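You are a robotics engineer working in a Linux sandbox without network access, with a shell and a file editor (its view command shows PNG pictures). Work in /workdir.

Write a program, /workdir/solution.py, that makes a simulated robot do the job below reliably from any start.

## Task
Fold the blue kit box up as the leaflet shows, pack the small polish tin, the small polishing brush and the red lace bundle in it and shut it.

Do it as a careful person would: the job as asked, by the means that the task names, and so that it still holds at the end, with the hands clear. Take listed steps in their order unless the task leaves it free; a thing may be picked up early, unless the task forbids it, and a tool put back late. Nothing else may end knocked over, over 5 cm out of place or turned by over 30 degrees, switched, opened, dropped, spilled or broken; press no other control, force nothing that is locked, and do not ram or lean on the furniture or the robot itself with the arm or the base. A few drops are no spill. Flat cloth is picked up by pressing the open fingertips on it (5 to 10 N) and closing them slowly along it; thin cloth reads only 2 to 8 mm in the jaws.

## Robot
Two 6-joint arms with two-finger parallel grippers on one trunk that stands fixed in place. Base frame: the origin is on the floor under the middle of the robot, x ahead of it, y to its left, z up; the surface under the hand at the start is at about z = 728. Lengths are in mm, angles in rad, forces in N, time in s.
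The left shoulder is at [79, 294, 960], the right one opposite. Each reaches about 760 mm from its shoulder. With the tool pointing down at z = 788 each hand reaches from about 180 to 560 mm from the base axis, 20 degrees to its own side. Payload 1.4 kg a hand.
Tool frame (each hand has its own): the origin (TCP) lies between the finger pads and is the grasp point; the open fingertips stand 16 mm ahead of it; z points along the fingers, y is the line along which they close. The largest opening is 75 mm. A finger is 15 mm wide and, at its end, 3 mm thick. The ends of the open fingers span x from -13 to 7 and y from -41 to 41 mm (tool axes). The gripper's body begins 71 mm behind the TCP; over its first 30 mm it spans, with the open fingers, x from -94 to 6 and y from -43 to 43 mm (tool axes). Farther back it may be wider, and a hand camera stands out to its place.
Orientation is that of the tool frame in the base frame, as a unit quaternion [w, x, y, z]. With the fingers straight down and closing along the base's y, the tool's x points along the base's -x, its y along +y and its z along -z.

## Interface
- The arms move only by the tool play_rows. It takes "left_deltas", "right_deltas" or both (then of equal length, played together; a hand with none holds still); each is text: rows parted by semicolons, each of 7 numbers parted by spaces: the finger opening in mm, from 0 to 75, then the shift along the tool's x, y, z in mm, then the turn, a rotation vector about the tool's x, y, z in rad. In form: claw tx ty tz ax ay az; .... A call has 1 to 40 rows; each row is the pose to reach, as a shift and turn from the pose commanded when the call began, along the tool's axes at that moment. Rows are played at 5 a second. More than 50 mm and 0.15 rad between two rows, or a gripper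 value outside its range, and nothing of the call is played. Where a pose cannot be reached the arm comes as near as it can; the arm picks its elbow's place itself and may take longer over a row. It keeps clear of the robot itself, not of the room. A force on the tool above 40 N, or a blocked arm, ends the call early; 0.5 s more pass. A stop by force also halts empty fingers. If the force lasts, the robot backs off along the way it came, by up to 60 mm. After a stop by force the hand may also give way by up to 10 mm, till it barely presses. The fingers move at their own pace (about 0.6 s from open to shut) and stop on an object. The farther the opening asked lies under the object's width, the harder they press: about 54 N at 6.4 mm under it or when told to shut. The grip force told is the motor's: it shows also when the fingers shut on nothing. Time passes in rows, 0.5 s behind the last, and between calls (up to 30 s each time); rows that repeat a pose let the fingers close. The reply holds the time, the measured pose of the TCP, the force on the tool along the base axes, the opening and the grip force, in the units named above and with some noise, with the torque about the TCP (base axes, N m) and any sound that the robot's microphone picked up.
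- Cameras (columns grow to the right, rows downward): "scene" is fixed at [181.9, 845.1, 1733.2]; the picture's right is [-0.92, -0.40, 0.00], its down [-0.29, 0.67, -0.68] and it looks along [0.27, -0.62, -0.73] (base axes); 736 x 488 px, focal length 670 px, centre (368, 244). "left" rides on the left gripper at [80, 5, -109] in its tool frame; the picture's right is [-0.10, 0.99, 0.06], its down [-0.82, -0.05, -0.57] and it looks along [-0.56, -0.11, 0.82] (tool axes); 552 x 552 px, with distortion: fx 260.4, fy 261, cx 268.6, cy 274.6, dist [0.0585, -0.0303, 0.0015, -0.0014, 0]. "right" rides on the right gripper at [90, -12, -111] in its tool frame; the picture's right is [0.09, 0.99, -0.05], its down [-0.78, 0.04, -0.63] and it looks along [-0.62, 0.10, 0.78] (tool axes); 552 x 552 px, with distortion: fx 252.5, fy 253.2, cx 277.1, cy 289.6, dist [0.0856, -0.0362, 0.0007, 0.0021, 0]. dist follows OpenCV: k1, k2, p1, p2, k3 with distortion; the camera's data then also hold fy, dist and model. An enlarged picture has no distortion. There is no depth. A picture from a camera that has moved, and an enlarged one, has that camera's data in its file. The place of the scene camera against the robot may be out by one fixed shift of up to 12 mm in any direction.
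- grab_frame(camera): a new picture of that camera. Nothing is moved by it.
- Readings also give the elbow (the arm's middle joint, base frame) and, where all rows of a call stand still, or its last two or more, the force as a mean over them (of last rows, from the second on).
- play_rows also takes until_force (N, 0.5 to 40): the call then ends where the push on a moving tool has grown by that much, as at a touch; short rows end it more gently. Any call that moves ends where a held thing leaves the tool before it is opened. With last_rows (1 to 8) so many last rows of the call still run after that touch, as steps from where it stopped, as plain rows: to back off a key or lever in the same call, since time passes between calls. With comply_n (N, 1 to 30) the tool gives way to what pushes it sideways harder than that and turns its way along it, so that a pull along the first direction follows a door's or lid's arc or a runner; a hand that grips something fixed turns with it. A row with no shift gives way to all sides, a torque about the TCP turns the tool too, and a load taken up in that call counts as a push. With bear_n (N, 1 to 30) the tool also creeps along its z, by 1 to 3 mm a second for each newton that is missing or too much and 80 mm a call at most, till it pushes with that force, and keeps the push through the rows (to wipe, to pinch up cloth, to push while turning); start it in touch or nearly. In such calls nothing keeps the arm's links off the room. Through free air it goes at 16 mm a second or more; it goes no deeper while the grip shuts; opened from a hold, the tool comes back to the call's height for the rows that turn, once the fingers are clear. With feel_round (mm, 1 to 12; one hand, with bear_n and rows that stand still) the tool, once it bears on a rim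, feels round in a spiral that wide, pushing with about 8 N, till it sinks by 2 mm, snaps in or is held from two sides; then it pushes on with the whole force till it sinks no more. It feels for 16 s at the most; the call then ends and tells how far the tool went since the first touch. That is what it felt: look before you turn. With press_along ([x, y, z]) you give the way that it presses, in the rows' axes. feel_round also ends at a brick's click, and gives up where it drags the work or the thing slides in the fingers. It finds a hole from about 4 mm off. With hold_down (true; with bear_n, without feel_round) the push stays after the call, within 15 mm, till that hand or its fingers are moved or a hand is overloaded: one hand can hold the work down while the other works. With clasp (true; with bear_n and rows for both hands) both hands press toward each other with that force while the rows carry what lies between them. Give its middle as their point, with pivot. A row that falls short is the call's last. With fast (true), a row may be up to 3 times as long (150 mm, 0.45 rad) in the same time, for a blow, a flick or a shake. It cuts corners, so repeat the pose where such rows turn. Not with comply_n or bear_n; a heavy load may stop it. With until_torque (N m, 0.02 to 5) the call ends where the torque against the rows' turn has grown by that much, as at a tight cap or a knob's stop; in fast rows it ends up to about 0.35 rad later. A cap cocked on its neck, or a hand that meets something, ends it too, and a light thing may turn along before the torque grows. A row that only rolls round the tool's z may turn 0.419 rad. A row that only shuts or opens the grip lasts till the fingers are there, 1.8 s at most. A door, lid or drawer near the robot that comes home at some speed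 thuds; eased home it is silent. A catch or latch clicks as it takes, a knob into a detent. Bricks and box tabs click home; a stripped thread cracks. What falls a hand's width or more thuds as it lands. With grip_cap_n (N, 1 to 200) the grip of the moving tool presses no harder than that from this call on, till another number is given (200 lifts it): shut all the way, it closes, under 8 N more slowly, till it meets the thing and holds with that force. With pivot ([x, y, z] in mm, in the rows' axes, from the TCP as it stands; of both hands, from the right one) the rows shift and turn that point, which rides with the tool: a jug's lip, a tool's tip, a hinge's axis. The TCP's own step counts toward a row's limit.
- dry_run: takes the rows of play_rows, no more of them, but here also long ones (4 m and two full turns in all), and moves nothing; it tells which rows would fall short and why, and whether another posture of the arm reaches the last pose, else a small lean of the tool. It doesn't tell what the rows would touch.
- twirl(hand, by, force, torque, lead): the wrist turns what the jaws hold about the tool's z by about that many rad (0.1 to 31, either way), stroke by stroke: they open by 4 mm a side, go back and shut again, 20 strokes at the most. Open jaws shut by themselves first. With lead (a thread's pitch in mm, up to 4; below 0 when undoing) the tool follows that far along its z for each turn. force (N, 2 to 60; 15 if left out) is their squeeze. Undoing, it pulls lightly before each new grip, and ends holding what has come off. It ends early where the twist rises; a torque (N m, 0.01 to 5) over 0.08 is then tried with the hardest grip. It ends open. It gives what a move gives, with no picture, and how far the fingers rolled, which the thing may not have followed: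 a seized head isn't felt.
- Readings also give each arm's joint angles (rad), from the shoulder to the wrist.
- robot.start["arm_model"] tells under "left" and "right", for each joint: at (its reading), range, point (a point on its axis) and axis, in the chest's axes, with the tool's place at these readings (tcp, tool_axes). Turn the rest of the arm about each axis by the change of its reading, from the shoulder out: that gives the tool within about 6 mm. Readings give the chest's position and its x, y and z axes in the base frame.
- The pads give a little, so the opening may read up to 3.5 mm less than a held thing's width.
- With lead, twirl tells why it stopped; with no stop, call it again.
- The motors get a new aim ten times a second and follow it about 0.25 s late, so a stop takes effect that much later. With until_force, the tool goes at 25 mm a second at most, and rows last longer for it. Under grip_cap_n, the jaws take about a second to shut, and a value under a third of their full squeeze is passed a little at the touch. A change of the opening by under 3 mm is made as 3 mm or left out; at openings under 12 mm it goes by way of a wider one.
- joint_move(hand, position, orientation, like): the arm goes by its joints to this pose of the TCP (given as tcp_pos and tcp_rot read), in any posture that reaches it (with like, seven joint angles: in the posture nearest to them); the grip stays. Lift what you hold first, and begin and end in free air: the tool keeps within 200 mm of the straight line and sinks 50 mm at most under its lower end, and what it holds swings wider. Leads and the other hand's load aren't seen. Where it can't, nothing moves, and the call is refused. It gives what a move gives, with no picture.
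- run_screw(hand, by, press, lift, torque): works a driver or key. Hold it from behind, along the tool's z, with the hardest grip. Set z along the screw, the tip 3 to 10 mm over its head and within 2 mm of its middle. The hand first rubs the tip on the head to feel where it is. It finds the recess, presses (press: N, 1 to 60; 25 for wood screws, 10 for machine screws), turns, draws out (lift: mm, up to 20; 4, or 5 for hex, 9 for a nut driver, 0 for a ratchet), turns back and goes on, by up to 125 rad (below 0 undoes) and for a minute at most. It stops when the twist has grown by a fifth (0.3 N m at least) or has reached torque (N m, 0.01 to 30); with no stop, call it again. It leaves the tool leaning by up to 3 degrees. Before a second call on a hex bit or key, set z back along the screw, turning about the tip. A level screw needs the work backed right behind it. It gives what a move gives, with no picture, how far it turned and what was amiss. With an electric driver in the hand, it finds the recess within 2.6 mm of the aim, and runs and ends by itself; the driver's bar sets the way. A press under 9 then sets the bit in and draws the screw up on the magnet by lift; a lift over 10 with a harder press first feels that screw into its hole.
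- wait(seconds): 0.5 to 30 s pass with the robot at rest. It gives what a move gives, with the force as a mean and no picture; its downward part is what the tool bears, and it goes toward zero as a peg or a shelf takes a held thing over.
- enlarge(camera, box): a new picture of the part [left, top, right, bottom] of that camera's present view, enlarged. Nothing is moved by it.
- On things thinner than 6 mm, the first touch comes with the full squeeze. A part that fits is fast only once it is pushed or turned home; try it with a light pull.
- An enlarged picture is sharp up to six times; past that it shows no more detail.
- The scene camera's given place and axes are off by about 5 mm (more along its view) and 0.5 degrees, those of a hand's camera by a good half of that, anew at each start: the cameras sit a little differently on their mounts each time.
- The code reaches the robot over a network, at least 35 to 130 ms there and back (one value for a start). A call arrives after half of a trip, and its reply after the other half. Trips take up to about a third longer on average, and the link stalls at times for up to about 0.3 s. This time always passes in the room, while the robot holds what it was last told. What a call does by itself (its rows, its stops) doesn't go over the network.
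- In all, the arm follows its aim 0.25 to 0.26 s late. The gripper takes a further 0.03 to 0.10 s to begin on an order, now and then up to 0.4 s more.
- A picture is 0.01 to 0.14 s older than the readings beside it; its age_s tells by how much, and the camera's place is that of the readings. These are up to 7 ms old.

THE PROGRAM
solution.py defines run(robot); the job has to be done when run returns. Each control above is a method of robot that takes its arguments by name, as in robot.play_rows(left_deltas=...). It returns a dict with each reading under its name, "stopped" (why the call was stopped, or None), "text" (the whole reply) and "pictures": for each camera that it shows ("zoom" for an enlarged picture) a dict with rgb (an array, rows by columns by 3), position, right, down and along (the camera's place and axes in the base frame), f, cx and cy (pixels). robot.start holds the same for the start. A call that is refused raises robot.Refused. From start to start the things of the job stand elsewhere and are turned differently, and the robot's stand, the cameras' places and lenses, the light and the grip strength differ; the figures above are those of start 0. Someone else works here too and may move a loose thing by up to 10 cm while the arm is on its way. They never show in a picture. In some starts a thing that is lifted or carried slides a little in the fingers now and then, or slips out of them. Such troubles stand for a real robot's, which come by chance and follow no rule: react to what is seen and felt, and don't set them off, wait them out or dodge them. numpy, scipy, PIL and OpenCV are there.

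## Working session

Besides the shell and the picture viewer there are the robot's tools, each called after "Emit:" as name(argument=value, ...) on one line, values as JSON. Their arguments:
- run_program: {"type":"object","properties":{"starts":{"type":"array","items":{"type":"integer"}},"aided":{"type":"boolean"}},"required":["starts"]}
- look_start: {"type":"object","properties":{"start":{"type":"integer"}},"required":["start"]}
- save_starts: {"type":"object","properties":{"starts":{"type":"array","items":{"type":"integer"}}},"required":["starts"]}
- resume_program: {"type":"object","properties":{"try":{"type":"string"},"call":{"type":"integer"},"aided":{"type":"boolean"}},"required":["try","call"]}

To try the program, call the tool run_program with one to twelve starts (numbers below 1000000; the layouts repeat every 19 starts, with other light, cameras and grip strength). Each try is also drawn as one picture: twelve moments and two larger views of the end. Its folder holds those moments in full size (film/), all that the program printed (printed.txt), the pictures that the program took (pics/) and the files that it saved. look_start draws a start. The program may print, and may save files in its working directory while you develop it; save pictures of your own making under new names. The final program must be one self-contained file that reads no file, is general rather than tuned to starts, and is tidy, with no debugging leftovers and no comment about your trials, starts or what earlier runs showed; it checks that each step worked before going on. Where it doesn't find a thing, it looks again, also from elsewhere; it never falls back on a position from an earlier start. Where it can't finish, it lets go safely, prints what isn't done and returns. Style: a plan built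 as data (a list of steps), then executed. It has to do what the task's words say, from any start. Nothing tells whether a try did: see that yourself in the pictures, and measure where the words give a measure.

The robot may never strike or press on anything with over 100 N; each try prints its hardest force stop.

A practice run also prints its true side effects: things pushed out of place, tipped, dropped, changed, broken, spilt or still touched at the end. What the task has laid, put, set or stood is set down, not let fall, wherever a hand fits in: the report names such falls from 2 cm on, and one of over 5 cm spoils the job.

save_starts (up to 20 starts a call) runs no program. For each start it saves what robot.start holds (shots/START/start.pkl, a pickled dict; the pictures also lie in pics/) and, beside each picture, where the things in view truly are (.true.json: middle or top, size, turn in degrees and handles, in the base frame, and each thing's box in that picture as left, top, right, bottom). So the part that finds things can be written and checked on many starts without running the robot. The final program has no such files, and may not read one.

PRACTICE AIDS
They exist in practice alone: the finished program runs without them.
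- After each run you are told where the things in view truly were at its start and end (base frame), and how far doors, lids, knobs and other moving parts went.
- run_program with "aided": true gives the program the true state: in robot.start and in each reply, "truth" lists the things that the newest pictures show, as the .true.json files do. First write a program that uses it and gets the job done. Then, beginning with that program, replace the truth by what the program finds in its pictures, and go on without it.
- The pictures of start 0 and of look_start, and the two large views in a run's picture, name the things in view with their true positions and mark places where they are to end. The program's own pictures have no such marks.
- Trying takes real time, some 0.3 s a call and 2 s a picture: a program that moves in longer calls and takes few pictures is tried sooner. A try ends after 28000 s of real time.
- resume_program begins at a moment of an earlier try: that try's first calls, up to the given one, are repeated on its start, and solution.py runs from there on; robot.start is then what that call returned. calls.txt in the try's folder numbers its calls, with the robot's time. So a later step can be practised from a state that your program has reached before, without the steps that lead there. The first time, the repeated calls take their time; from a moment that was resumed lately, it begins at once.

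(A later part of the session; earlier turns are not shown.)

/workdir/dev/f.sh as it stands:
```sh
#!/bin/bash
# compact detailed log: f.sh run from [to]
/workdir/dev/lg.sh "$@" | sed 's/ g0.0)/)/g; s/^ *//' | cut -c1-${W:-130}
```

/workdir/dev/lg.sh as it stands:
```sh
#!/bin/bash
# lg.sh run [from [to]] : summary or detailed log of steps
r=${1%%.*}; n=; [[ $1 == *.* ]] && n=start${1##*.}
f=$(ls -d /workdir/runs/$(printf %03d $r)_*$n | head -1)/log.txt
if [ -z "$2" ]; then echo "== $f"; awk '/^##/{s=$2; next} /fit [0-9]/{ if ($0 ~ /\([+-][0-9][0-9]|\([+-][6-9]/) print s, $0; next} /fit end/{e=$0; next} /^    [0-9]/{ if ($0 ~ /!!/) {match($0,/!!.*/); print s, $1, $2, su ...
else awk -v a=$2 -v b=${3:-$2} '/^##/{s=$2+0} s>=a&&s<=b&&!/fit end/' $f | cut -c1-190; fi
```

Emit:
run_program(starts=[44,48,49,50,51,52,53,55], aided=true)

```text
start 44: the program ran to its end; ended at 1039 s after 466 calls; force stops 0; side effects: none; picture: runs/069_start44/film.png
truly, at the start (base frame, mm): blue kit box middle [394.0, 36.0, 741.0], turned -90.0 degrees; small polish tin middle [453.0, 265.0, 749.0], turned 18.0 degrees; blue kit box inside top [396.0, 36.0, 742.0], turned -90.0 degrees; small polishing brush middle [353.0, 343.0, 750.0], turned 163.0 degrees; red lace bundle middle [319.0, -270.0, 748.0], turned -14.0 degrees; blue kit box left front ear middle [303.0, 155.0, 741.0], turned to -0.0 degrees (shut 90.0, open 0.0); blue kit box left side middle [395.0, 155.0, 741.0], turned to 0.0 degrees (shut 90.0, open 0.0); blue kit box left back ear middle [484.0, 154.0, 741.0], turned to 0.0 degrees (shut 90.0, open 0.0); blue kit box front wall middle [305.0, 36.0, 741.0], turned to -0.0 degrees (shut 90.0, open 0.0); blue kit box wall top middle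 [279.0, 36.0, 741.0], turned to -0.0 degrees (shut 90.0, open 0.0); blue kit box right front ear middle [302.0, -83.0, 741.0], turned to -0.0 degrees (shut 90.0, open 0.0); blue kit box inner wall middle [254.0, 37.0, 741.0], turned to 0.0 degrees (shut 90.0, open 0.0); blue kit box back wall middle [483.0, 35.0, 741.0], turned to -0.0 degrees (shut 90.0, open 0.0); blue kit box right side middle [393.0, -84.0, 741.0], turned to 0.0 degrees (shut 90.0, open 0.0); blue kit box left lid wing middle [571.0, 143.0, 741.0], turned to 0.0 degrees (shut 90.0, open 0.0); blue kit box lid middle [567.0, 34.0, 741.0], turned to -0.0 degrees (shut 90.0, open 0.0)
truly, at the end (base frame, mm): blue kit box middle [380.0, 11.0, 741.0], turned -89.0 degrees; blue kit box right lid wing middle [386.0, -79.0, 769.0], turned to 99.8 degrees (shut 90.0, open 0.0); blue kit box left lid wing middle [382.0, 102.0, 769.0], turned to 91.2 degrees (shut 90.0, open 0.0); blue kit box right side middle [382.0, -86.0, 763.0], turned to 89.5 degrees (shut 90.0, open 0.0); blue kit box left side middle [377.0, 107.0, 763.0], turned to 89.3 degrees (shut 90.0, open 0.0); blue kit box right front ear middle [318.0, -59.0, 763.0], turned to 89.6 degrees (shut 90.0, open 0.0); blue kit box left front ear middle [315.0, 77.0, 764.0], turned to 89.6 degrees (shut 90.0, open 0.0); blue kit box lid middle [387.0, 11.0, 785.0], turned to 93.0 degrees (shut 90.0, open 0.0); blue kit box wall top middle [316.0, 9.0, 786.0], turned to 88.8 degrees (shut 90.0, open 0.0); blue kit box lid flap middle [325.0, 9.0, 767.0], turned to 86.5 degrees (shut 90.0, open 0.0); blue kit box front wall middle [313.0, 9.0, 763.0], turned to 89.3 degrees (shut 90.0, open 0.0); blue kit box back wall middle [447.0, 12.0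, 763.0], turned to 87.2 degrees (shut 90.0, open 0.0); shaped foam pad middle [396.0, -389.0, 744.0], turned 15.0 degrees; box leaflet middle [767.0, 67.0, 872.0], turned -90.0 degrees
truly, parts that move: blue kit box left front ear turns from 90 (shut) to 0 (open) degrees: -0 at the start, -27.9 to 151.8 on the way, 89.6 at the end; blue kit box left side turns from 90 (shut) to 0 (open) degrees: 0 at the start, 0 to 146.6 on the way, 89.3 at the end; blue kit box left back ear turns from 90 (shut) to 0 (open) degrees: 0 at the start, -27.9 to 156.9 on the way, 89.3 at the end; blue kit box front wall turns from 90 (shut) to 0 (open) degrees: -0 at the start, -0 to 90.7 on the way, 89.3 at the end; blue kit box wall top turns from 90 (shut) to 0 (open) degrees: -0 at the start, -0 to 98.5 on the way, 88.8 at the end; blue kit box right front ear turns from 90 (shut) to 0 (open) degrees: -0 at the start, -28.6 to 152.2 on the way, 89.6 at the end; blue kit box inner wall turns from 90 (shut) to 0 (open) degrees: 0 at the start, 0 to 107.9 on the way, 90.3 at the end; blue kit box back wall turns from 90 (shut) to 0 (open) degrees: -0 at the start, -0.2 to 90.6 on the way, 87.2 at the end
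The box is folded, packed and shut.

start 48: the program ran to its end; ended at 1189 s after 538 calls; force stops 0; side effects: none; picture: runs/069_start48/film.png
truly, at the start (base frame, mm): blue kit box middle [398.0, -43.0, 724.0], turned -88.0 degrees; small polish tin middle [404.0, 162.0, 732.0], turned 103.0 degrees; blue kit box inside top [399.0, -42.0, 725.0], turned -88.0 degrees; small polishing brush middle [288.0, 236.0, 733.0], turned -15.0 degrees; red lace bundle middle [400.0, -222.0, 731.0], turned -138.0 degrees; blue kit box right side middle [403.0, -162.0, 724.0], turned to 0.0 degrees (shut 90.0, open 0.0); blue kit box right front ear middle [311.0, -165.0, 724.0], turned to -0.0 degrees (shut 90.0, open 0.0); blue kit box front wall middle [308.0, -46.0, 724.0], turned to -0.0 degrees (shut 90.0, open 0.0); blue kit box right back ear middle [491.0, -157.0, 724.0], turned to 0.0 degrees (shut 90.0, open 0.0); blue kit box wall top middle [283.0, -48.0, 724.0], turned to -0.0 degrees (shut 90.0, open 0.0); blue kit box inner wall middle [257.0, -49.0, 724.0], turned to 0.0 degrees (shut 90.0, open 0.0); blue kit box back wall middle [487.0, -39.0, 724.0], turned to -0.0 degrees (shut 90.0, open 0.0); blue kit box left front ear middle [301.0, 72.0, 724.0], turned to -0.0 degrees (shut 90.0, open 0.0); blue kit box right lid wing middle [578.0, -144.0, 724.0], turned to 0.0 degrees (shut 90.0, open 0.0); shaped foam pad middle [404.0, -390.0, 727.0], turned 13.0 degrees; blue kit box left side middle [392.0, 77.0, 724.0], turned to 0.0 degrees (shut 90.0, open 0.0)
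truly, at the end (base frame, mm): blue kit box middle [392.0, 13.0, 724.0], turned -90.0 degrees; blue kit box right lid wing middle [396.0, -78.0, 752.0], turned to 93.5 degrees (shut 90.0, open 0.0); blue kit box right side middle [392.0, -84.0, 747.0], turned to 89.7 degrees (shut 90.0, open 0.0); blue kit box left lid wing middle [396.0, 102.0, 752.0], turned to 99.7 degrees (shut 90.0, open 0.0); blue kit box left side middle [392.0, 110.0, 747.0], turned to 89.6 degrees (shut 90.0, open 0.0); blue kit box left front ear middle [328.0, 81.0, 747.0], turned to 89.6 degrees (shut 90.0, open 0.0); blue kit box lid middle [399.0, 13.0, 769.0], turned to 92.9 degrees (shut 90.0, open 0.0); blue kit box wall top middle [328.0, 13.0, 769.0], turned to 89.2 degrees (shut 90.0, open 0.0); blue kit box lid flap middle [336.0, 13.0, 751.0], turned to 86.6 degrees (shut 90.0, open 0.0); blue kit box front wall middle [325.0, 13.0, 747.0], turned to 89.3 degrees (shut 90.0, open 0.0); blue kit box back wall middle [459.0, 13.0, 747.0], turned to 87.2 degrees (shut 90.0, open 0.0); shaped foam pad middle [404.0, -390.0, 727.0], turned 13.0 degrees; box leaflet middle [788.0, 13.0, 855.0], turned -89.0 degrees
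truly, parts that move: blue kit box right side turns from 90 (shut) to 0 (open) degrees: 0 at the start, 0 to 146.5 on the way, 89.7 at the end; blue kit box right front ear turns from 90 (shut) to 0 (open) degrees: -0 at the start, -27.9 to 154.4 on the way, 89.6 at the end; blue kit box front wall turns from 90 (shut) to 0 (open) degrees: -0 at the start, -0 to 90.8 on the way, 89.3 at the end; blue kit box right back ear turns from 90 (shut) to 0 (open) degrees: 0 at the start, -27.9 to 155.7 on the way, 89.4 at the end; blue kit box wall top turns from 90 (shut) to 0 (open) degrees: -0 at the start, -0 to 98.6 on the way, 89.2 at the end; blue kit box inner wall turns from 90 (shut) to 0 (open) degrees: 0 at the start, 0 to 109 on the way, 89.9 at the end; blue kit box back wall turns from 90 (shut) to 0 (open) degrees: -0 at the start, -0.4 to 90.6 on the way, 87.2 at the end; blue kit box left front ear turns from 90 (shut) to 0 (open) degrees: -0 at the start, -30.3 to 152.1 on the way, 89.6 at the end
pack the polish tin: the fingers do not get down beside the polish tin
The box is folded, packed and shut.

start 49: the program ran to its end; ended at 1179 s after 513 calls; force stops 0; side effects: none; picture: runs/069_start49/film.png
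truly, at the start (base frame, mm): blue kit box middle [467.0, 95.0, 728.0], turned -155.0 degrees; small polish tin middle [406.0, 353.0, 736.0], turned 175.0 degrees; blue kit box inside top [467.0, 94.0, 729.0], turned -155.0 degrees; small polishing brush middle [320.0, 318.0, 737.0], turned -171.0 degrees; red lace bundle middle [369.0, -274.0, 735.0], turned -166.0 degrees; blue kit box inner wall middle [406.0, 222.0, 728.0], turned to 0.0 degrees (shut 90.0, open 0.0); blue kit box wall top middle [417.0, 199.0, 728.0], turned to -0.0 degrees (shut 90.0, open 0.0); blue kit box right front ear middle [320.0, 127.0, 728.0], turned to -0.0 degrees (shut 90.0, open 0.0); blue kit box front wall middle [428.0, 176.0, 728.0], turned to -0.0 degrees (shut 90.0, open 0.0); blue kit box right back ear middle [397.0, -36.0, 728.0], turned to 0.0 degrees (shut 90.0, open 0.0); blue kit box right side middle [359.0, 44.0, 728.0], turned to 0.0 degrees (shut 90.0, open 0.0); blue kit box right lid wing middle [444.0, -111.0, 728.0], turned to 0.0 degrees (shut 90.0, open 0.0); blue kit box left front ear middle [535.0, 229.0, 728.0], turned to -0.0 degrees (shut 90.0, open 0.0); blue kit box back wall middle [505.0, 14.0, 728.0], turned to -0.0 degrees (shut 90.0, open 0.0); blue kit box left side middle [574.0, 146.0, 728.0], turned to 0.0 degrees (shut 90.0, open 0.0); blue kit box lid middle [541.0, -61.0, 728.0], turned to -0.0 degrees (shut 90.0, open 0.0)
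truly, at the end (base frame, mm): blue kit box middle [380.0, 13.0, 728.0], turned -88.0 degrees; blue kit box inside top [382.0, 13.0, 729.0], turned -88.0 degrees; blue kit box left side middle [377.0, 110.0, 751.0], turned to 89.6 degrees (shut 90.0, open 0.0); blue kit box left lid wing middle [382.0, 104.0, 754.0], turned to 96.5 degrees (shut 90.0, open 0.0); blue kit box right side middle [384.0, -83.0, 751.0], turned to 89.7 degrees (shut 90.0, open 0.0); blue kit box right lid wing middle [388.0, -77.0, 754.0], turned to 94.6 degrees (shut 90.0, open 0.0); blue kit box right front ear middle [319.0, -57.0, 751.0], turned to 89.6 degrees (shut 90.0, open 0.0); blue kit box left front ear middle [315.0, 79.0, 751.0], turned to 89.6 degrees (shut 90.0, open 0.0); blue kit box lid middle [387.0, 14.0, 770.0], turned to 95.1 degrees (shut 90.0, open 0.0); blue kit box wall top middle [317.0, 11.0, 773.0], turned to 88.8 degrees (shut 90.0, open 0.0); blue kit box lid flap middle [325.0, 12.0, 749.0], turned to 84.5 degrees (shut 90.0, open 0.0); blue kit box front wall middle [314.0, 11.0, 751.0], turned to 89.3 degrees (shut 90.0, open 0.0); blue kit box back wall middle [448.0, 16.0, 751.0], turned to 87.4 degrees (shut 90.0, open 0.0); shaped foam pad middle [491.0, -307.0, 731.0], turned 33.0 degrees; small white sole middle [504.0, -432.0, 731.0], turned 7.0 degrees; box leaflet middle [784.0, 28.0, 859.0], turned -79.0 degrees
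truly, parts that move: blue kit box inner wall turns from 90 (shut) to 0 (open) degrees: 0 at the start, 0 to 108.3 on the way, 90.2 at the end; blue kit box wall top turns from 90 (shut) to 0 (open) degrees: -0 at the start, -0.1 to 97.9 on the way, 88.8 at the end; blue kit box right front ear turns from 90 (shut) to 0 (open) degrees: -0 at the start, -27.5 to 151.7 on the way, 89.6 at the end; blue kit box front wall turns from 90 (shut) to 0 (open) degrees: -0 at the start, -0 to 90.7 on the way, 89.3 at the end; blue kit box right back ear turns from 90 (shut) to 0 (open) degrees: 0 at the start, -27.5 to 158.8 on the way, 89.4 at the end; blue kit box right side turns from 90 (shut) to 0 (open) degrees: 0 at the start, 0 to 145.9 on the way, 89.7 at the end; blue kit box right lid wing turns from 90 (shut) to 0 (open) degrees: 0 at the start, 0 to 164.3 on the way, 94.6 at the end; blue kit box left front ear turns from 90 (shut) to 0 (open) degrees: -0 at the start, -27.9 to 151.3 on the way, 89.6 at the end
The box is folded, packed and shut.

start 50: the program ran to its end; ended at 222 s after 94 calls; force stops 0; side effects: none; picture: runs/069_start50/film.png
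truly, at the start (base frame, mm): blue kit box middle [472.0, 213.0, 732.0], turned 98.0 degrees; small polish tin middle [265.0, 370.0, 740.0], turned 9.0 degrees; blue kit box inside top [471.0, 212.0, 733.0], turned 98.0 degrees; small polishing brush middle [424.0, -132.0, 741.0], turned 9.0 degrees; red lace bundle middle [535.0, 427.0, 739.0], turned -36.0 degrees; blue kit box left lid wing middle [313.0, 81.0, 732.0], turned to 0.0 degrees (shut 90.0, open 0.0); blue kit box right back ear middle [368.0, 318.0, 732.0], turned to 0.0 degrees (shut 90.0, open 0.0); blue kit box right lid wing middle [283.0, 296.0, 732.0], turned to 0.0 degrees (shut 90.0, open 0.0); blue kit box left back ear middle [401.0, 83.0, 732.0], turned to 0.0 degrees (shut 90.0, open 0.0); blue kit box right side middle [456.0, 331.0, 732.0], turned to 0.0 degrees (shut 90.0, open 0.0); blue kit box lid flap middle [222.0, 178.0, 732.0], turned to 0.0 degrees (shut 90.0, open 0.0); blue kit box lid middle [301.0, 189.0, 732.0], turned to -0.0 degrees (shut 90.0, open 0.0); blue kit box back wall middle [384.0, 200.0, 732.0], turned to -0.0 degrees (shut 90.0, open 0.0); blue kit box right front ear middle [547.0, 343.0, 732.0], turned to -0.0 degrees (shut 90.0, open 0.0); blue kit box left side middle [489.0, 94.0, 732.0], turned to 0.0 degrees (shut 90.0, open 0.0); shaped foam pad middle [464.0, -251.0, 735.0], turned 33.0 degrees
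truly, at the end (base frame, mm): blue kit box middle [489.0, 143.0, 732.0], turned 125.0 degrees; blue kit box inside top [487.0, 142.0, 734.0], turned 125.0 degrees; red lace bundle middle [535.0, 427.0, 739.0], turned -36.0 degrees; blue kit box right front ear middle [494.0, 293.0, 732.0], turned to 0.0 degrees (shut 90.0, open 0.0); blue kit box lid flap middle [283.0, -4.0, 732.0], turned to 0.0 degrees (shut 90.0, open 0.0); blue kit box right side middle [420.0, 240.0, 732.0], turned to 0.0 degrees (shut 90.0, open 0.0); blue kit box lid middle [348.0, 42.0, 732.0], turned to 0.0 degrees (shut 90.0, open 0.0); blue kit box left lid wing middle [408.0, -48.0, 732.0], turned to 0.0 degrees (shut 90.0, open 0.0); blue kit box right back ear middle [348.0, 188.0, 732.0], turned to 0.1 degrees (shut 90.0, open 0.0); blue kit box front wall middle [561.0, 195.0, 732.0], turned to -0.0 degrees (shut 90.0, open 0.0); blue kit box right lid wing middle [282.0, 129.0, 732.0], turned to 0.0 degrees (shut 90.0, open 0.0); blue kit box wall top middle [583.0, 210.0, 732.0], turned to 0.0 degrees (shut 90.0, open 0.0); blue kit box inner wall middle [603.0, 224.0, 732.0], turned to 0.0 degrees (shut 90.0, open 0.0); blue kit box back wall middle [416.0, 91.0, 732.0], turned to -0.0 degrees (shut 90.0, open 0.0); blue kit box left back ear middle [485.0, -5.0, 732.0], turned to 0.5 degrees (shut 90.0, open 0.0); shaped foam pad middle [464.0, -251.0, 735.0], turned 33.0 degrees
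truly, parts that move: blue kit box left lid wing turns from 90 (shut) to 0 (open) degrees: 0 at the start, -0.2 to 0 on the way, 0 at the end; blue kit box right back ear turns from 90 (shut) to 0 (open) degrees: 0 at the start, 0 to 0.1 on the way, 0.1 at the end; blue kit box right lid wing turns from 90 (shut) to 0 (open) degrees: 0 at the start, 0 to 0 on the way, 0 at the end; blue kit box left back ear turns from 90 (shut) to 0 (open) degrees: 0 at the start, 0 to 6.5 on the way, 0.5 at the end; blue kit box right side turns from 90 (shut) to 0 (open) degrees: 0 at the start, 0 to 0 on the way, 0 at the end; blue kit box lid flap turns from 90 (shut) to 0 (open) degrees: 0 at the start, 0 to 0 on the way, 0 at the end; blue kit box lid turns from 90 (shut) to 0 (open) degrees: -0 at the start, -0 to 0.1 on the way, 0 at the end; blue kit box back wall turns from 90 (shut) to 0 (open) degrees: -0 at the start, -0 to -0 on the way, -0 at the end
bring the flat box in front of the robot: a move was cut short (right hand out of reach, approached as far as the arm can: row 16 (row 16: the arm would meet the other arm; short by 4.0 mm and 0.017 rad))
bring the flat box in front of the robot: a move was cut short (right hand out of reach, approached as far as the arm can: row 16 (row 16: the arm would meet the other arm; short by 4.0 mm and 0.017 rad))
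bring the flat box in front of the robot: a move was cut short (right hand out of reach, approached as far as the arm can: row 16 (row 16: the arm would meet the other arm; short by 6.0 mm and 0.017 rad))
Not done: bring the flat box in front of the robot; gauge the hands against the box; fold the right side up; fold the left side up; fold the right back ear in; fold the left back ear in; loosen the back wall; move the tray to where the front wall can be worked; fold the right front ear in; fold the left front ear in; loosen the front wall; roll the front wall over and lock it; move the tray to where the lid can be worked; loosen the lid wings; fold the right lid wing in; fold the left lid wing in; raise the back wall and fold the flap in; pack the polish tin; pack the polishing brush; pack the lace bundle; shut the lid

start 51: the program ran to its end; ended at 1274 s after 561 calls; force stops 0; side effects: none; picture: runs/069_start51/film.png
truly, at the start (base frame, mm): blue kit box middle [421.0, 99.0, 728.0], turned -144.0 degrees; small polish tin middle [624.0, 235.0, 736.0], turned -142.0 degrees; blue kit box inside top [422.0, 98.0, 729.0], turned -144.0 degrees; small polishing brush middle [331.0, -139.0, 737.0], turned -26.0 degrees; red lace bundle middle [494.0, 296.0, 735.0], turned 109.0 degrees; blue kit box inner wall middle [337.0, 213.0, 728.0], turned to 0.0 degrees (shut 90.0, open 0.0); blue kit box wall top middle [352.0, 192.0, 728.0], turned to -0.0 degrees (shut 90.0, open 0.0); blue kit box front wall middle [368.0, 171.0, 728.0], turned to -0.0 degrees (shut 90.0, open 0.0); blue kit box left front ear middle [462.0, 244.0, 728.0], turned to -0.0 degrees (shut 90.0, open 0.0); blue kit box right side middle [324.0, 29.0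, 728.0], turned to 0.0 degrees (shut 90.0, open 0.0); blue kit box right back ear middle [377.0, -43.0, 728.0], turned to 0.0 degrees (shut 90.0, open 0.0); blue kit box right front ear middle [270.0, 103.0, 728.0], turned to -0.0 degrees (shut 90.0, open 0.0); blue kit box left side middle [517.0, 170.0, 728.0], turned to 0.0 degrees (shut 90.0, open 0.0); blue kit box right lid wing middle [437.0, -107.0, 728.0], turned to 0.0 degrees (shut 90.0, open 0.0); blue kit box back wall middle [473.0, 27.0, 728.0], turned to -0.0 degrees (shut 90.0, open 0.0); blue kit box left back ear middle [569.0, 98.0, 728.0], turned to 0.0 degrees (shut 90.0, open 0.0)
truly, at the end (base frame, mm): blue kit box middle [380.0, 13.0, 728.0], turned -88.0 degrees; blue kit box right lid wing middle [387.0, -79.0, 757.0], turned to 90.6 degrees (shut 90.0, open 0.0); blue kit box left lid wing middle [382.0, 104.0, 757.0], turned to 94.4 degrees (shut 90.0, open 0.0); blue kit box right side middle [383.0, -84.0, 751.0], turned to 90.1 degrees (shut 90.0, open 0.0); blue kit box left side middle [377.0, 110.0, 751.0], turned to 89.2 degrees (shut 90.0, open 0.0); blue kit box right front ear middle [319.0, -57.0, 750.0], turned to 89.6 degrees (shut 90.0, open 0.0); blue kit box left front ear middle [315.0, 79.0, 751.0], turned to 89.6 degrees (shut 90.0, open 0.0); blue kit box lid middle [387.0, 13.0, 773.0], turned to 92.5 degrees (shut 90.0, open 0.0); blue kit box wall top middle [317.0, 11.0, 773.0], turned to 85.4 degrees (shut 90.0, open 0.0); blue kit box lid flap middle [325.0, 11.0, 755.0], turned to 87.0 degrees (shut 90.0, open 0.0); blue kit box inner wall middle [320.0, 11.0, 751.0], turned to 93.6 degrees (shut 90.0, open 0.0); blue kit box front wall middle [313.0,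 11.0, 751.0], turned to 89.4 degrees (shut 90.0, open 0.0); blue kit box back wall middle [448.0, 15.0, 751.0], turned to 87.1 degrees (shut 90.0, open 0.0); shaped foam pad middle [469.0, -333.0, 731.0], turned -12.0 degrees; small white sole middle [399.0, -447.0, 731.0], turned -47.0 degrees; box leaflet middle [778.0, 75.0, 859.0], turned -91.0 degrees
truly, parts that move: blue kit box inner wall turns from 90 (shut) to 0 (open) degrees: 0 at the start, 0 to 109 on the way, 93.6 at the end; blue kit box wall top turns from 90 (shut) to 0 (open) degrees: -0 at the start, -0 to 97.9 on the way, 85.4 at the end; blue kit box front wall turns from 90 (shut) to 0 (open) degrees: -0 at the start, -0 to 91.2 on the way, 89.4 at the end; blue kit box left front ear turns from 90 (shut) to 0 (open) degrees: -0 at the start, -20.7 to 148 on the way, 89.6 at the end; blue kit box right side turns from 90 (shut) to 0 (open) degrees: 0 at the start, 0 to 144.7 on the way, 90.1 at the end; blue kit box right back ear turns from 90 (shut) to 0 (open) degrees: 0 at the start, -24 to 153.7 on the way, 89.4 at the end; blue kit box right front ear turns from 90 (shut) to 0 (open) degrees: -0 at the start, -24 to 153.2 on the way, 89.6 at the end; blue kit box left side turns from 90 (shut) to 0 (open) degrees: 0 at the start, 0 to 143.5 on the way, 89.2 at the end
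The box is folded, packed and shut.

start 52: the program ran to its end; ended at 1263 s after 541 calls; force stops 1, the hardest at 40 N; side effects: none; picture: runs/069_start52/film.png
truly, at the start (base frame, mm): blue kit box middle [448.0, 19.0, 739.0], turned -97.0 degrees; small polish tin middle [447.0, 231.0, 747.0], turned 136.0 degrees; blue kit box inside top [450.0, 19.0, 741.0], turned -97.0 degrees; small polishing brush middle [428.0, -169.0, 749.0], turned 139.0 degrees; red lace bundle middle [520.0, 238.0, 747.0], turned 131.0 degrees; blue kit box right front ear middle [343.0, -88.0, 739.0], turned to -0.0 degrees (shut 90.0, open 0.0); blue kit box inner wall middle [309.0, 36.0, 739.0], turned to -0.0 degrees (shut 90.0, open 0.0); blue kit box wall top middle [334.0, 33.0, 739.0], turned to -0.0 degrees (shut 90.0, open 0.0); blue kit box front wall middle [360.0, 30.0, 739.0], turned to -0.0 degrees (shut 90.0, open 0.0); blue kit box right side middle [434.0, -99.0, 739.0], turned to 0.0 degrees (shut 90.0, open 0.0); blue kit box left front ear middle [372.0, 148.0, 739.0], turned to -0.0 degrees (shut 90.0, open 0.0); blue kit box left side middle [463.0, 137.0, 739.0], turned to 0.0 degrees (shut 90.0, open 0.0); blue kit box right back ear middle [522.0, -110.0, 739.0], turned to 0.0 degrees (shut 90.0, open 0.0); blue kit box back wall middle [537.0, 8.0, 739.0], turned to -0.0 degrees (shut 90.0, open 0.0); blue kit box left back ear middle [551.0, 126.0, 739.0], turned to 0.0 degrees (shut 90.0, open 0.0); blue kit box right lid wing middle [610.0, -110.0, 739.0], turned to 0.0 degrees (shut 90.0, open 0.0)
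truly, at the end (base frame, mm): blue kit box middle [400.0, 10.0, 739.0], turned -90.0 degrees; blue kit box inside top [401.0, 10.0, 741.0], turned -90.0 degrees; blue kit box right lid wing middle [404.0, -80.0, 765.0], turned to 96.9 degrees (shut 90.0, open 0.0); blue kit box right side middle [400.0, -87.0, 762.0], turned to 89.7 degrees (shut 90.0, open 0.0); blue kit box left lid wing middle [405.0, 102.0, 765.0], turned to 91.6 degrees (shut 90.0, open 0.0); blue kit box left side middle [400.0, 107.0, 762.0], turned to 89.5 degrees (shut 90.0, open 0.0); blue kit box right front ear middle [336.0, -58.0, 762.0], turned to 89.6 degrees (shut 90.0, open 0.0); blue kit box left front ear middle [336.0, 78.0, 762.0], turned to 89.6 degrees (shut 90.0, open 0.0); blue kit box lid middle [407.0, 10.0, 782.0], turned to 94.5 degrees (shut 90.0, open 0.0); blue kit box wall top middle [336.0, 10.0, 784.0], turned to 89.1 degrees (shut 90.0, open 0.0); blue kit box lid flap middle [344.0, 10.0, 762.0], turned to 85.1 degrees (shut 90.0, open 0.0); blue kit box front wall middle [333.0, 10.0, 762.0], turned to 89.3 degrees (shut 90.0, open 0.0); blue kit box back wall middle [467.0, 10.0, 762.0], turned to 87.3 degrees (shut 90.0, open 0.0); shaped foam pad middle [417.0, -404.0, 743.0], turned -19.0 degrees
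truly, parts that move: blue kit box right front ear turns from 90 (shut) to 0 (open) degrees: -0 at the start, -24.6 to 153 on the way, 89.6 at the end; blue kit box inner wall turns from 90 (shut) to 0 (open) degrees: -0 at the start, -0 to 110.2 on the way, 90 at the end; blue kit box wall top turns from 90 (shut) to 0 (open) degrees: -0 at the start, -0 to 98.6 on the way, 89.1 at the end; blue kit box front wall turns from 90 (shut) to 0 (open) degrees: -0 at the start, -0 to 90.7 on the way, 89.3 at the end; blue kit box right side turns from 90 (shut) to 0 (open) degrees: 0 at the start, 0 to 144.9 on the way, 89.7 at the end; blue kit box left front ear turns from 90 (shut) to 0 (open) degrees: -0 at the start, -25.3 to 152.1 on the way, 89.6 at the end; blue kit box left side turns from 90 (shut) to 0 (open) degrees: 0 at the start, 0 to 145.2 on the way, 89.5 at the end; blue kit box right back ear turns from 90 (shut) to 0 (open) degrees: 0 at the start, -24.6 to 156.5 on the way, 89.4 at the end
fold the right side up: a move was cut short (stopped in row 6 (left hand): the force on the tool passed its limit at 40 N (the readings are from after the stop); the commanded pose is now the measured one)
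fold the right side up: the right front ear stands at 84 degrees
The box is folded, packed and shut.

start 53: the program ran to its end; ended at 1164 s after 490 calls; force stops 0; side effects: none; picture: runs/069_start53/film.png
truly, at the start (base frame, mm): blue kit box middle [463.0, -5.0, 739.0], turned -92.0 degrees; small polish tin middle [688.0, 190.0, 747.0], turned 60.0 degrees; blue kit box inside top [465.0, -5.0, 741.0], turned -92.0 degrees; small polishing brush middle [452.0, 231.0, 749.0], turned 128.0 degrees; red lace bundle middle [455.0, -267.0, 747.0], turned -139.0 degrees; blue kit box right front ear middle [367.0, -120.0, 739.0], turned to -0.0 degrees (shut 90.0, open 0.0); blue kit box left front ear middle [376.0, 118.0, 739.0], turned to -0.0 degrees (shut 90.0, open 0.0); blue kit box inner wall middle [323.0, 1.0, 739.0], turned to 0.0 degrees (shut 90.0, open 0.0); blue kit box wall top middle [348.0, 0.0, 739.0], turned to -0.0 degrees (shut 90.0, open 0.0); blue kit box front wall middle [374.0, -1.0, 739.0], turned to -0.0 degrees (shut 90.0, open 0.0); blue kit box left side middle [468.0, 115.0, 739.0], turned to 0.0 degrees (shut 90.0, open 0.0); blue kit box right side middle [458.0, -124.0, 739.0], turned to 0.0 degrees (shut 90.0, open 0.0); blue kit box left back ear middle [556.0, 111.0, 739.0], turned to 0.0 degrees (shut 90.0, open 0.0); blue kit box right back ear middle [547.0, -127.0, 739.0], turned to 0.0 degrees (shut 90.0, open 0.0); blue kit box back wall middle [552.0, -8.0, 739.0], turned to -0.0 degrees (shut 90.0, open 0.0); blue kit box left lid wing middle [643.0, 97.0, 739.0], turned to 0.0 degrees (shut 90.0, open 0.0)
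truly, at the end (base frame, mm): blue kit box middle [399.0, 13.0, 739.0], turned -89.0 degrees; blue kit box inside top [401.0, 13.0, 741.0], turned -89.0 degrees; blue kit box right side middle [401.0, -84.0, 762.0], turned to 89.7 degrees (shut 90.0, open 0.0); blue kit box left lid wing middle [402.0, 104.0, 765.0], turned to 92.1 degrees (shut 90.0, open 0.0); blue kit box right lid wing middle [405.0, -77.0, 765.0], turned to 99.1 degrees (shut 90.0, open 0.0); blue kit box left side middle [397.0, 109.0, 762.0], turned to 89.5 degrees (shut 90.0, open 0.0); blue kit box right front ear middle [337.0, -57.0, 762.0], turned to 89.6 degrees (shut 90.0, open 0.0); blue kit box left front ear middle [334.0, 80.0, 762.0], turned to 89.6 degrees (shut 90.0, open 0.0); blue kit box lid middle [406.0, 13.0, 782.0], turned to 94.6 degrees (shut 90.0, open 0.0); blue kit box wall top middle [335.0, 11.0, 784.0], turned to 89.3 degrees (shut 90.0, open 0.0); blue kit box lid flap middle [344.0, 12.0, 762.0], turned to 85.0 degrees (shut 90.0, open 0.0); blue kit box front wall middle [332.0, 11.0, 762.0], turned to 89.3 degrees (shut 90.0, open 0.0); blue kit box back wall middle [467.0, 14.0, 762.0], turned to 87.4 degrees (shut 90.0, open 0.0); shaped foam pad middle [389.0, -422.0, 743.0], turned 19.0 degrees; small white sole middle [475.0, -511.0, 743.0], turned 43.0 degrees
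truly, parts that move: blue kit box right front ear turns from 90 (shut) to 0 (open) degrees: -0 at the start, -27.9 to 153.5 on the way, 89.6 at the end; blue kit box left front ear turns from 90 (shut) to 0 (open) degrees: -0 at the start, -22.2 to 151.9 on the way, 89.6 at the end; blue kit box inner wall turns from 90 (shut) to 0 (open) degrees: 0 at the start, 0 to 108.3 on the way, 89.8 at the end; blue kit box wall top turns from 90 (shut) to 0 (open) degrees: -0 at the start, -0 to 98.6 on the way, 89.3 at the end; blue kit box front wall turns from 90 (shut) to 0 (open) degrees: -0 at the start, -0 to 90.9 on the way, 89.3 at the end; blue kit box left side turns from 90 (shut) to 0 (open) degrees: 0 at the start, 0 to 144 on the way, 89.5 at the end; blue kit box right side turns from 90 (shut) to 0 (open) degrees: 0 at the start, 0 to 146.4 on the way, 89.7 at the end; blue kit box left back ear turns from 90 (shut) to 0 (open) degrees: 0 at the start, -22.2 to 155.9 on the way, 89.4 at the end
The box is folded, packed and shut.

start 55: the program ran to its end; ended at 1251 s after 546 calls; force stops 0; side effects: none; picture: runs/069_start55/film.png
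truly, at the start (base frame, mm): blue kit box middle [291.0, 3.0, 740.0], turned -94.0 degrees; small polish tin middle [393.0, 216.0, 748.0], turned -102.0 degrees; blue kit box inside top [293.0, 3.0, 742.0], turned -94.0 degrees; small polishing brush middle [534.0, 199.0, 750.0], turned 52.0 degrees; red lace bundle middle [316.0, -231.0, 748.0], turned 26.0 degrees; blue kit box left side middle [299.0, 122.0, 740.0], turned to 0.0 degrees (shut 90.0, open 0.0); blue kit box left back ear middle [387.0, 116.0, 740.0], turned to 0.0 degrees (shut 90.0, open 0.0); blue kit box left front ear middle [207.0, 128.0, 740.0], turned to -0.0 degrees (shut 90.0, open 0.0); blue kit box right side middle [283.0, -116.0, 740.0], turned to 0.0 degrees (shut 90.0, open 0.0); blue kit box right back ear middle [372.0, -121.0, 740.0], turned to 0.0 degrees (shut 90.0, open 0.0); blue kit box back wall middle [380.0, -3.0, 740.0], turned to -0.0 degrees (shut 90.0, open 0.0); blue kit box front wall middle [202.0, 9.0, 740.0], turned to -0.0 degrees (shut 90.0, open 0.0); blue kit box left lid wing middle [474.0, 100.0, 740.0], turned to 0.0 degrees (shut 90.0, open 0.0); blue kit box right front ear middle [192.0, -110.0, 740.0], turned to -0.0 degrees (shut 90.0, open 0.0); blue kit box wall top middle [176.0, 10.0, 740.0], turned to -0.0 degrees (shut 90.0, open 0.0); blue kit box inner wall middle [151.0, 12.0, 740.0], turned to -0.0 degrees (shut 90.0, open 0.0)
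truly, at the end (base frame, mm): blue kit box middle [373.0, 9.0, 740.0], turned -91.0 degrees; blue kit box inside top [375.0, 9.0, 742.0], turned -91.0 degrees; blue kit box left lid wing middle [380.0, 100.0, 767.0], turned to 92.6 degrees (shut 90.0, open 0.0); blue kit box right lid wing middle [376.0, -81.0, 767.0], turned to 97.9 degrees (shut 90.0, open 0.0); blue kit box left side middle [375.0, 105.0, 763.0], turned to 89.6 degrees (shut 90.0, open 0.0); blue kit box right side middle [371.0, -88.0, 763.0], turned to 89.5 degrees (shut 90.0, open 0.0); blue kit box right front ear middle [309.0, -58.0, 763.0], turned to 89.6 degrees (shut 90.0, open 0.0); blue kit box left front ear middle [311.0, 78.0, 763.0], turned to 89.6 degrees (shut 90.0, open 0.0); blue kit box lid middle [380.0, 9.0, 783.0], turned to 94.3 degrees (shut 90.0, open 0.0); blue kit box wall top middle [310.0, 10.0, 785.0], turned to 88.4 degrees (shut 90.0, open 0.0); blue kit box lid flap middle [318.0, 10.0, 763.0], turned to 85.3 degrees (shut 90.0, open 0.0); blue kit box front wall middle [306.0, 10.0, 763.0], turned to 89.3 degrees (shut 90.0, open 0.0); blue kit box back wall middle [441.0, 7.0, 763.0], turned to 87.3 degrees (shut 90.0, open 0.0); box leaflet middle [765.0, -43.0, 871.0], turned -92.0 degrees
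truly, parts that move: blue kit box left side turns from 90 (shut) to 0 (open) degrees: 0 at the start, 0 to 144.9 on the way, 89.6 at the end; blue kit box left back ear turns from 90 (shut) to 0 (open) degrees: 0 at the start, -24.6 to 156.7 on the way, 89.4 at the end; blue kit box left front ear turns from 90 (shut) to 0 (open) degrees: -0 at the start, -24.6 to 153.3 on the way, 89.6 at the end; blue kit box right side turns from 90 (shut) to 0 (open) degrees: 0 at the start, 0 to 146.4 on the way, 89.5 at the end; blue kit box right back ear turns from 90 (shut) to 0 (open) degrees: 0 at the start, -27.9 to 157.1 on the way, 89.4 at the end; blue kit box back wall turns from 90 (shut) to 0 (open) degrees: -0 at the start, -0.3 to 90.6 on the way, 87.3 at the end; blue kit box front wall turns from 90 (shut) to 0 (open) degrees: -0 at the start, -0 to 90.7 on the way, 89.3 at the end; blue kit box left lid wing turns from 90 (shut) to 0 (open) degrees: 0 at the start, 0 to 159.7 on the way, 92.6 at the end
set the polishing brush out of the way: the polishing brush is not between the fingers
The box is folded, packed and shut.
```

```bash
cd /workdir/dev; W=170 ./f.sh 69.50 4 | sed -n '1,32p'; ./lg.sh 69.50 | grep -E "stations|find"
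```

```text
## 4 bring the flat box in front of the robot t=75 cpu 32
29 travel  l(56,102,168 lag -1,0,1) r(-331,137,169 lag -2,-1,-1)
32 travel  l(18,54,11 lag 2,-2,4) r(-511,240,201 lag 0,0,-2)
33 stroke  l(124,40,3 lag 0,5,-3 F 5,0,-10) box494,129,101.0
34 stroke  l(128,40,3 lag -3,10,-3 F 5,0,-10) box495,125,101.0
35 stroke  l(129,41,4 lag -7,14,-4 F 5,0,-10)
36 stroke  l(128,42,3 lag -10,18,-3 F 5,0,-10)
37 stroke  l(125,44,20 lag 0,2,0)
38 travel  l(56,102,170 lag -1,-1,-1) r(-331,138,168 lag -2,-2,0)
41 travel  r(-113,132,13 lag 0,-5,2) l(-3,54,11 lag 3,0,4)
42 hold_down  l(-3,53,3 lag 3,1,0 F 0,0,-8)
43 turn_blan  r(-113,130,0 lag 0,-3,0)
44 feel_tabl  r(-111,129,-6 lag -2,-1,-4 F 0,0,-2)
45 stroke  r(-130,81,-9 lag -5,-17,3 F 0,-1,-2) box507,137,111.7
46 stroke  r(-133,67,-9 lag -6,-18,3 F 0,-1,-2) box510,141,115.5
47 stroke  r(-132,64,11 lag -2,-1,4)
48 ease_off  l(-5,49,18 lag 5,5,0)
49 travel  l(-34,87,167 lag -2,1,1) r(-238,138,169 lag -2,-2,0)
52 travel  r(-113,129,14 lag 0,-2,1) l(-3,55,11 lag 3,-1,4)
53 hold_down  l(-4,54,3 lag 4,0,0 F 0,0,-8)
54 turn_blan  r(-112,127,2 lag -1,0,-2)
55 feel_tabl  r(-112,127,-8 lag -1,0,-2 F 0,0,-2)
56 stroke  r(-127,91,-9 lag -7,-27,1 F 0,-1,-2) box516,152,123.2
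57 stroke  r(-129,87,-1 lag -5,-24,13) lbe=6
58 ease_off  l(-2,49,19 lag 2,5,-1) lbe=0
59 travel  l(-43,79,167 lag 1,1,1) r(-212,197,168 lag -1,0,1)
62 travel  l(-8,74,12 lag 3,-1,3) r(-281,445,201 lag 1,-1,-3)
63 stroke  l(-14,110,3 lag 2,0,-3 F -1,5,-10) box489,143,125.6
64 stroke  l(-11,108,22 lag -1,3,-2)
65 travel  l(-46,86,167 lag -1,-1,1) r(-187,239,169 lag 1,1,0)
>> right hand out of reach, approached as far as the arm can: row 16 (row 16: the arm would meet the other arm; short by 4.0 mm and 0.017 rad)
68 travel  r(138,166,72 lag 0,0,0) l(-4,54,68 lag 4,0,-53)
0   find lace bundle 12 (array([539., 420.]), 142) ([535.0, 427.0, 739.0], -36.0) [ 4. -7.]
0   find polishing brush 12 (array([ 423., -134.]), 6) ([424.0, -132.0, 741.0], 9.0) [-1. -2.]
0   find polish tin 12 (array([270., 368.]), 8) ([265.0, 370.0, 740.0], 9.0) [ 5. -2.]
0   stations [array([404.,  10.]), array([406.,  10.]), array([388.,  10.])] [439.2 105.4]
2   find polishing brush 1 (array([ 420., -134.]), 6) ([424.0, -132.0, 741.0], 9.0) [-4. -2.]
```

```bash
cd /workdir/dev; W=170 ./f.sh 69.48 21 | sed -n '4,12p'; ./lg.sh 69.48 | grep -E "find polish tin"; echo; W=170 ./f.sh 69.55 2 | sed -n '1,8p';  ./lg.sh 69.55 | grep -E "find polishing"| head -4; echo; W=200 ./f.sh 69.52 6 | grep -v "fold_side" | head -40
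```

```text
fit 376 [390.  15. 722.] -90.0 err [ 3.2 -2.5  6.5] -0.5 fw=89(-3) wt=91(-5) iw=88(+8) bw=40 f=66 rs=90 rfe=90 rbe=89 rw=94(+7) ls=90 lfe=90(-4) lbe=90 lw=100
377 travel  l(262,26,67 lag -2,3,2 g75.0) r(346,-90,206 lag -2,0,-4)
find polish tin 1 (array([428., 274.]), -8) ([421.0, 278.0, 732.0], 104.0) [ 7. -4.]
379 take_hold  l(263,29,20 lag -1,1,-18 g75.0)
380 feel_tabl  l(262,29,19 lag 0,2,-27 F 0,0,-2 g75.0)
pack the polish tin: the fingers do not get down beside the polish tin
381 let_go  l(262,29,20 lag 0,0,-1 g75.0) r(346,-90,208 lag 0,0,-2)
382 let_go  l(262,29,20 lag 0,0,-1 g75.0) r(346,-90,208 lag 0,0,-2)
383 let_go  l(262,30,92 lag 0,-1,-2 g75.0) r(345,-91,243 lag 0,0,-2)
0   find polish tin 12 (array([408., 160.]), -8) ([404.0, 162.0, 732.0], 103.0) [ 4. -2.]
3   find polish tin 1 (array([410., 160.]), -4) ([404.0, 162.0, 732.0], 103.0) [ 6. -2.]
21   find polish tin 1 (array([428., 274.]), -8) ([421.0, 278.0, 732.0], 104.0) [ 7. -4.]
21   find polish tin 4 None ([387.0, 232.0, 732.0], 105.0) None
21   find polish tin 12 (array([390., 229.]), -4) ([387.0, 232.0, 732.0], 105.0) [ 3. -3.]
21   find polish tin 1 (array([394., 230.]), -4) ([387.0, 232.0, 732.0], 105.0) [ 7. -2.]
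21   find polish tin 4 (array([398. ,  10.5]), 6) ([394.0, 13.0, 735.0], 79.0) [ 4.  -2.5]
22   find polish tin 4 (array([398.1,  10.4]), 2) ([394.0, 13.0, 735.0], 79.0) [ 4.1 -2.6]
22   find polish tin 4 (array([399. ,  12.6]), 4) ([394.0, 13.0, 735.0], 79.0) [ 5.  -0.4]
23   find polish tin 4 (array([399.2,  11.5]), 2) ([394.0, 13.0, 735.0], 79.0) [ 5.2 -1.5]
23   find polish tin 4 (array([398.2,  10.3]), 0) ([394.0, 13.0, 735.0], 79.0) [ 4.2 -2.7]

## 2 set the polishing brush out of the way t=74 cpu 32
29 travel  l(213,229,66 lag 0,-1,0 g75.0) r(333,33,192 lag 0,0,-1)
find polishing brush 1 (array([522., 197.]), 52) ([534.0, 199.0, 750.0], 52.0) [-12.  -2.]
31 take_hold  l(204,226,3 lag 0,-1,-2 g58.0)
32 feel_tabl  l(204,223,-8 lag 1,2,-1 F 0,0,-1 g58.0)
33 take_hold  l(205,223,-7 lag 0,2,0)
set the polishing brush out of the way: the polishing brush is not between the fingers
34 let_go  l(205,222,-7 lag 0,1,-1) r(333,34,194 lag 0,-1,-1)
0   find polishing brush 12 (array([525., 205.]), 52) ([534.0, 199.0, 750.0], 52.0) [-9.  6.]
2   find polishing brush 1 (array([522., 197.]), 52) ([534.0, 199.0, 750.0], 52.0) [-12.  -2.]
2   find polishing brush 12 (array([587., 129.]), 50) ([595.0, 125.0, 750.0], 49.0) [-8.  4.]
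2   find polishing brush 1 (array([583., 125.]), 50) ([595.0, 125.0, 750.0], 49.0) [-12.   0.]

## 6 fold the right side up t=189 cpu 38
92 travel  l(48,-1,18 lag -2,1,2 g20.0) r(151,-1,24 lag -1,1,1)
93 hold_down  l(52,-8,-5 lag -6,8,8 F 0,0,-30 g20.0)
94 pry_side  r(151,-1,-1 lag -3,1,1 F 0,0,-3)
95 pry_side  r(139,0,0 lag 0,0,0 F -12,0,-4)
96 pry_side  r(101,6,24 lag 28,-6,4 F -12,0,-4) rs=14
97 pry_side  r(154,3,50 lag 1,-3,2)
98 pry_side  r(151,0,0 lag -3,0,0 F 0,0,-3)
99 pry_side  r(140,-1,0 lag -1,1,0 F -12,0,-4)
100 pry_side  r(72,1,26 lag 57,-1,3 F -12,0,-4) rs=136 rfe=-3 rbe=-3
101 pry_side  r(154,3,49 lag 0,-3,2) rs=70 rfe=-1 rbe=-1
102 pry_side  r(150,0,-1 lag -2,0,1 F 0,0,-3)
103 pry_side  r(98,0,1 lag 41,0,-1 F -12,0,-4) rs=98
>> stopped in row 6 (left hand): the force on the tool passed its limit at 40 N (the readings are from after the stop); the commanded pose is now the measured one
104 pry_side  r(103,1,9 lag 0,0,0) rs=100
fold the right side up: a move was cut short (stopped in row 6 (left hand): the force on the tool passed its limit at 40 N (the readings are from after the stop); the commanded pose is now t
105 let_go  l(13,55,118 lag 35,-55,-112 g20.0) r(99,4,8 lag 4,-2,1) rs=77 box436,26,-92.9
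106 let_go  l(13,55,119 lag 35,-55,-112 g34.0) r(99,4,8 lag 4,-2,1)
107 let_go  l(53,42,198 lag 14,-42,-108 g34.0) r(98,2,91 lag 3,-1,-1) rs=70
108 let_go  l(153,44,177 lag 17,-48,-87 g34.0) r(168,8,86 lag 2,-3,4)
111 travel  l(142,98,150 lag -2,2,0) r(139,99,148 lag 1,1,2)
114 travel  l(136,-14,115 lag -1,-1,0) r(135,-14,113 lag 0,-1,2)
fit 116 [436.  27. 738.] -92.9 err [-3.9 -0.6 -4.1] 0.1 rs=70 rfe=-1(+85)
fold the right side up: the right front ear stands at 84 degrees
117 let_go  l(115,-17,114 lag -1,0,1) r(156,-15,113 lag 1,-1,1)
118 let_go  l(115,-17,114 lag -1,0,1) r(156,-15,113 lag 1,-1,1)
119 let_go  l(116,-18,149 lag -1,0,1) r(157,-16,147 lag 0,0,1)
120 let_go  l(170,-18,149 lag 0,-2,0) r(170,-15,148 lag 1,0,1)
123 travel  l(113,-18,166 lag 0,0,0) r(166,-3,167 lag 1,-1,-1)
126 travel  r(23,42,13 lag -3,8,2) l(299,-145,199 lag -3,0,-3)
127 stroke  r(58,40,1 lag -9,2,-1 F 5,-1,-10) box429,-2,-92.9
128 stroke  r(58,41,0 lag -18,4,0 F 5,-1,-10)
129 stroke  r(55,41,0 lag -24,5,0 F 5,-1,-10)
130 stroke  r(52,42,16 lag -3,0,4)
131 travel  l(111,-19,165 lag 1,2,2) r(168,-3,166 lag 0,0,0)
134 travel  l(48,0,16 lag -2,0,4 g20.0) r(150,-1,26 lag 0,1,-1)
135 hold_down  l(52,-8,-5 lag -6,8,8 F 0,0,-30 g20.0)
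157 ease_off  l(47,2,18 lag -1,-2,0 g20.0)
158 travel  l(140,100,152 lag 0,0,-2) r(138,102,152 lag 2,-2,-2)
161 travel  l(136,-14,113 lag -1,-1,2) r(135,-15,114 lag 0,0,1)
```

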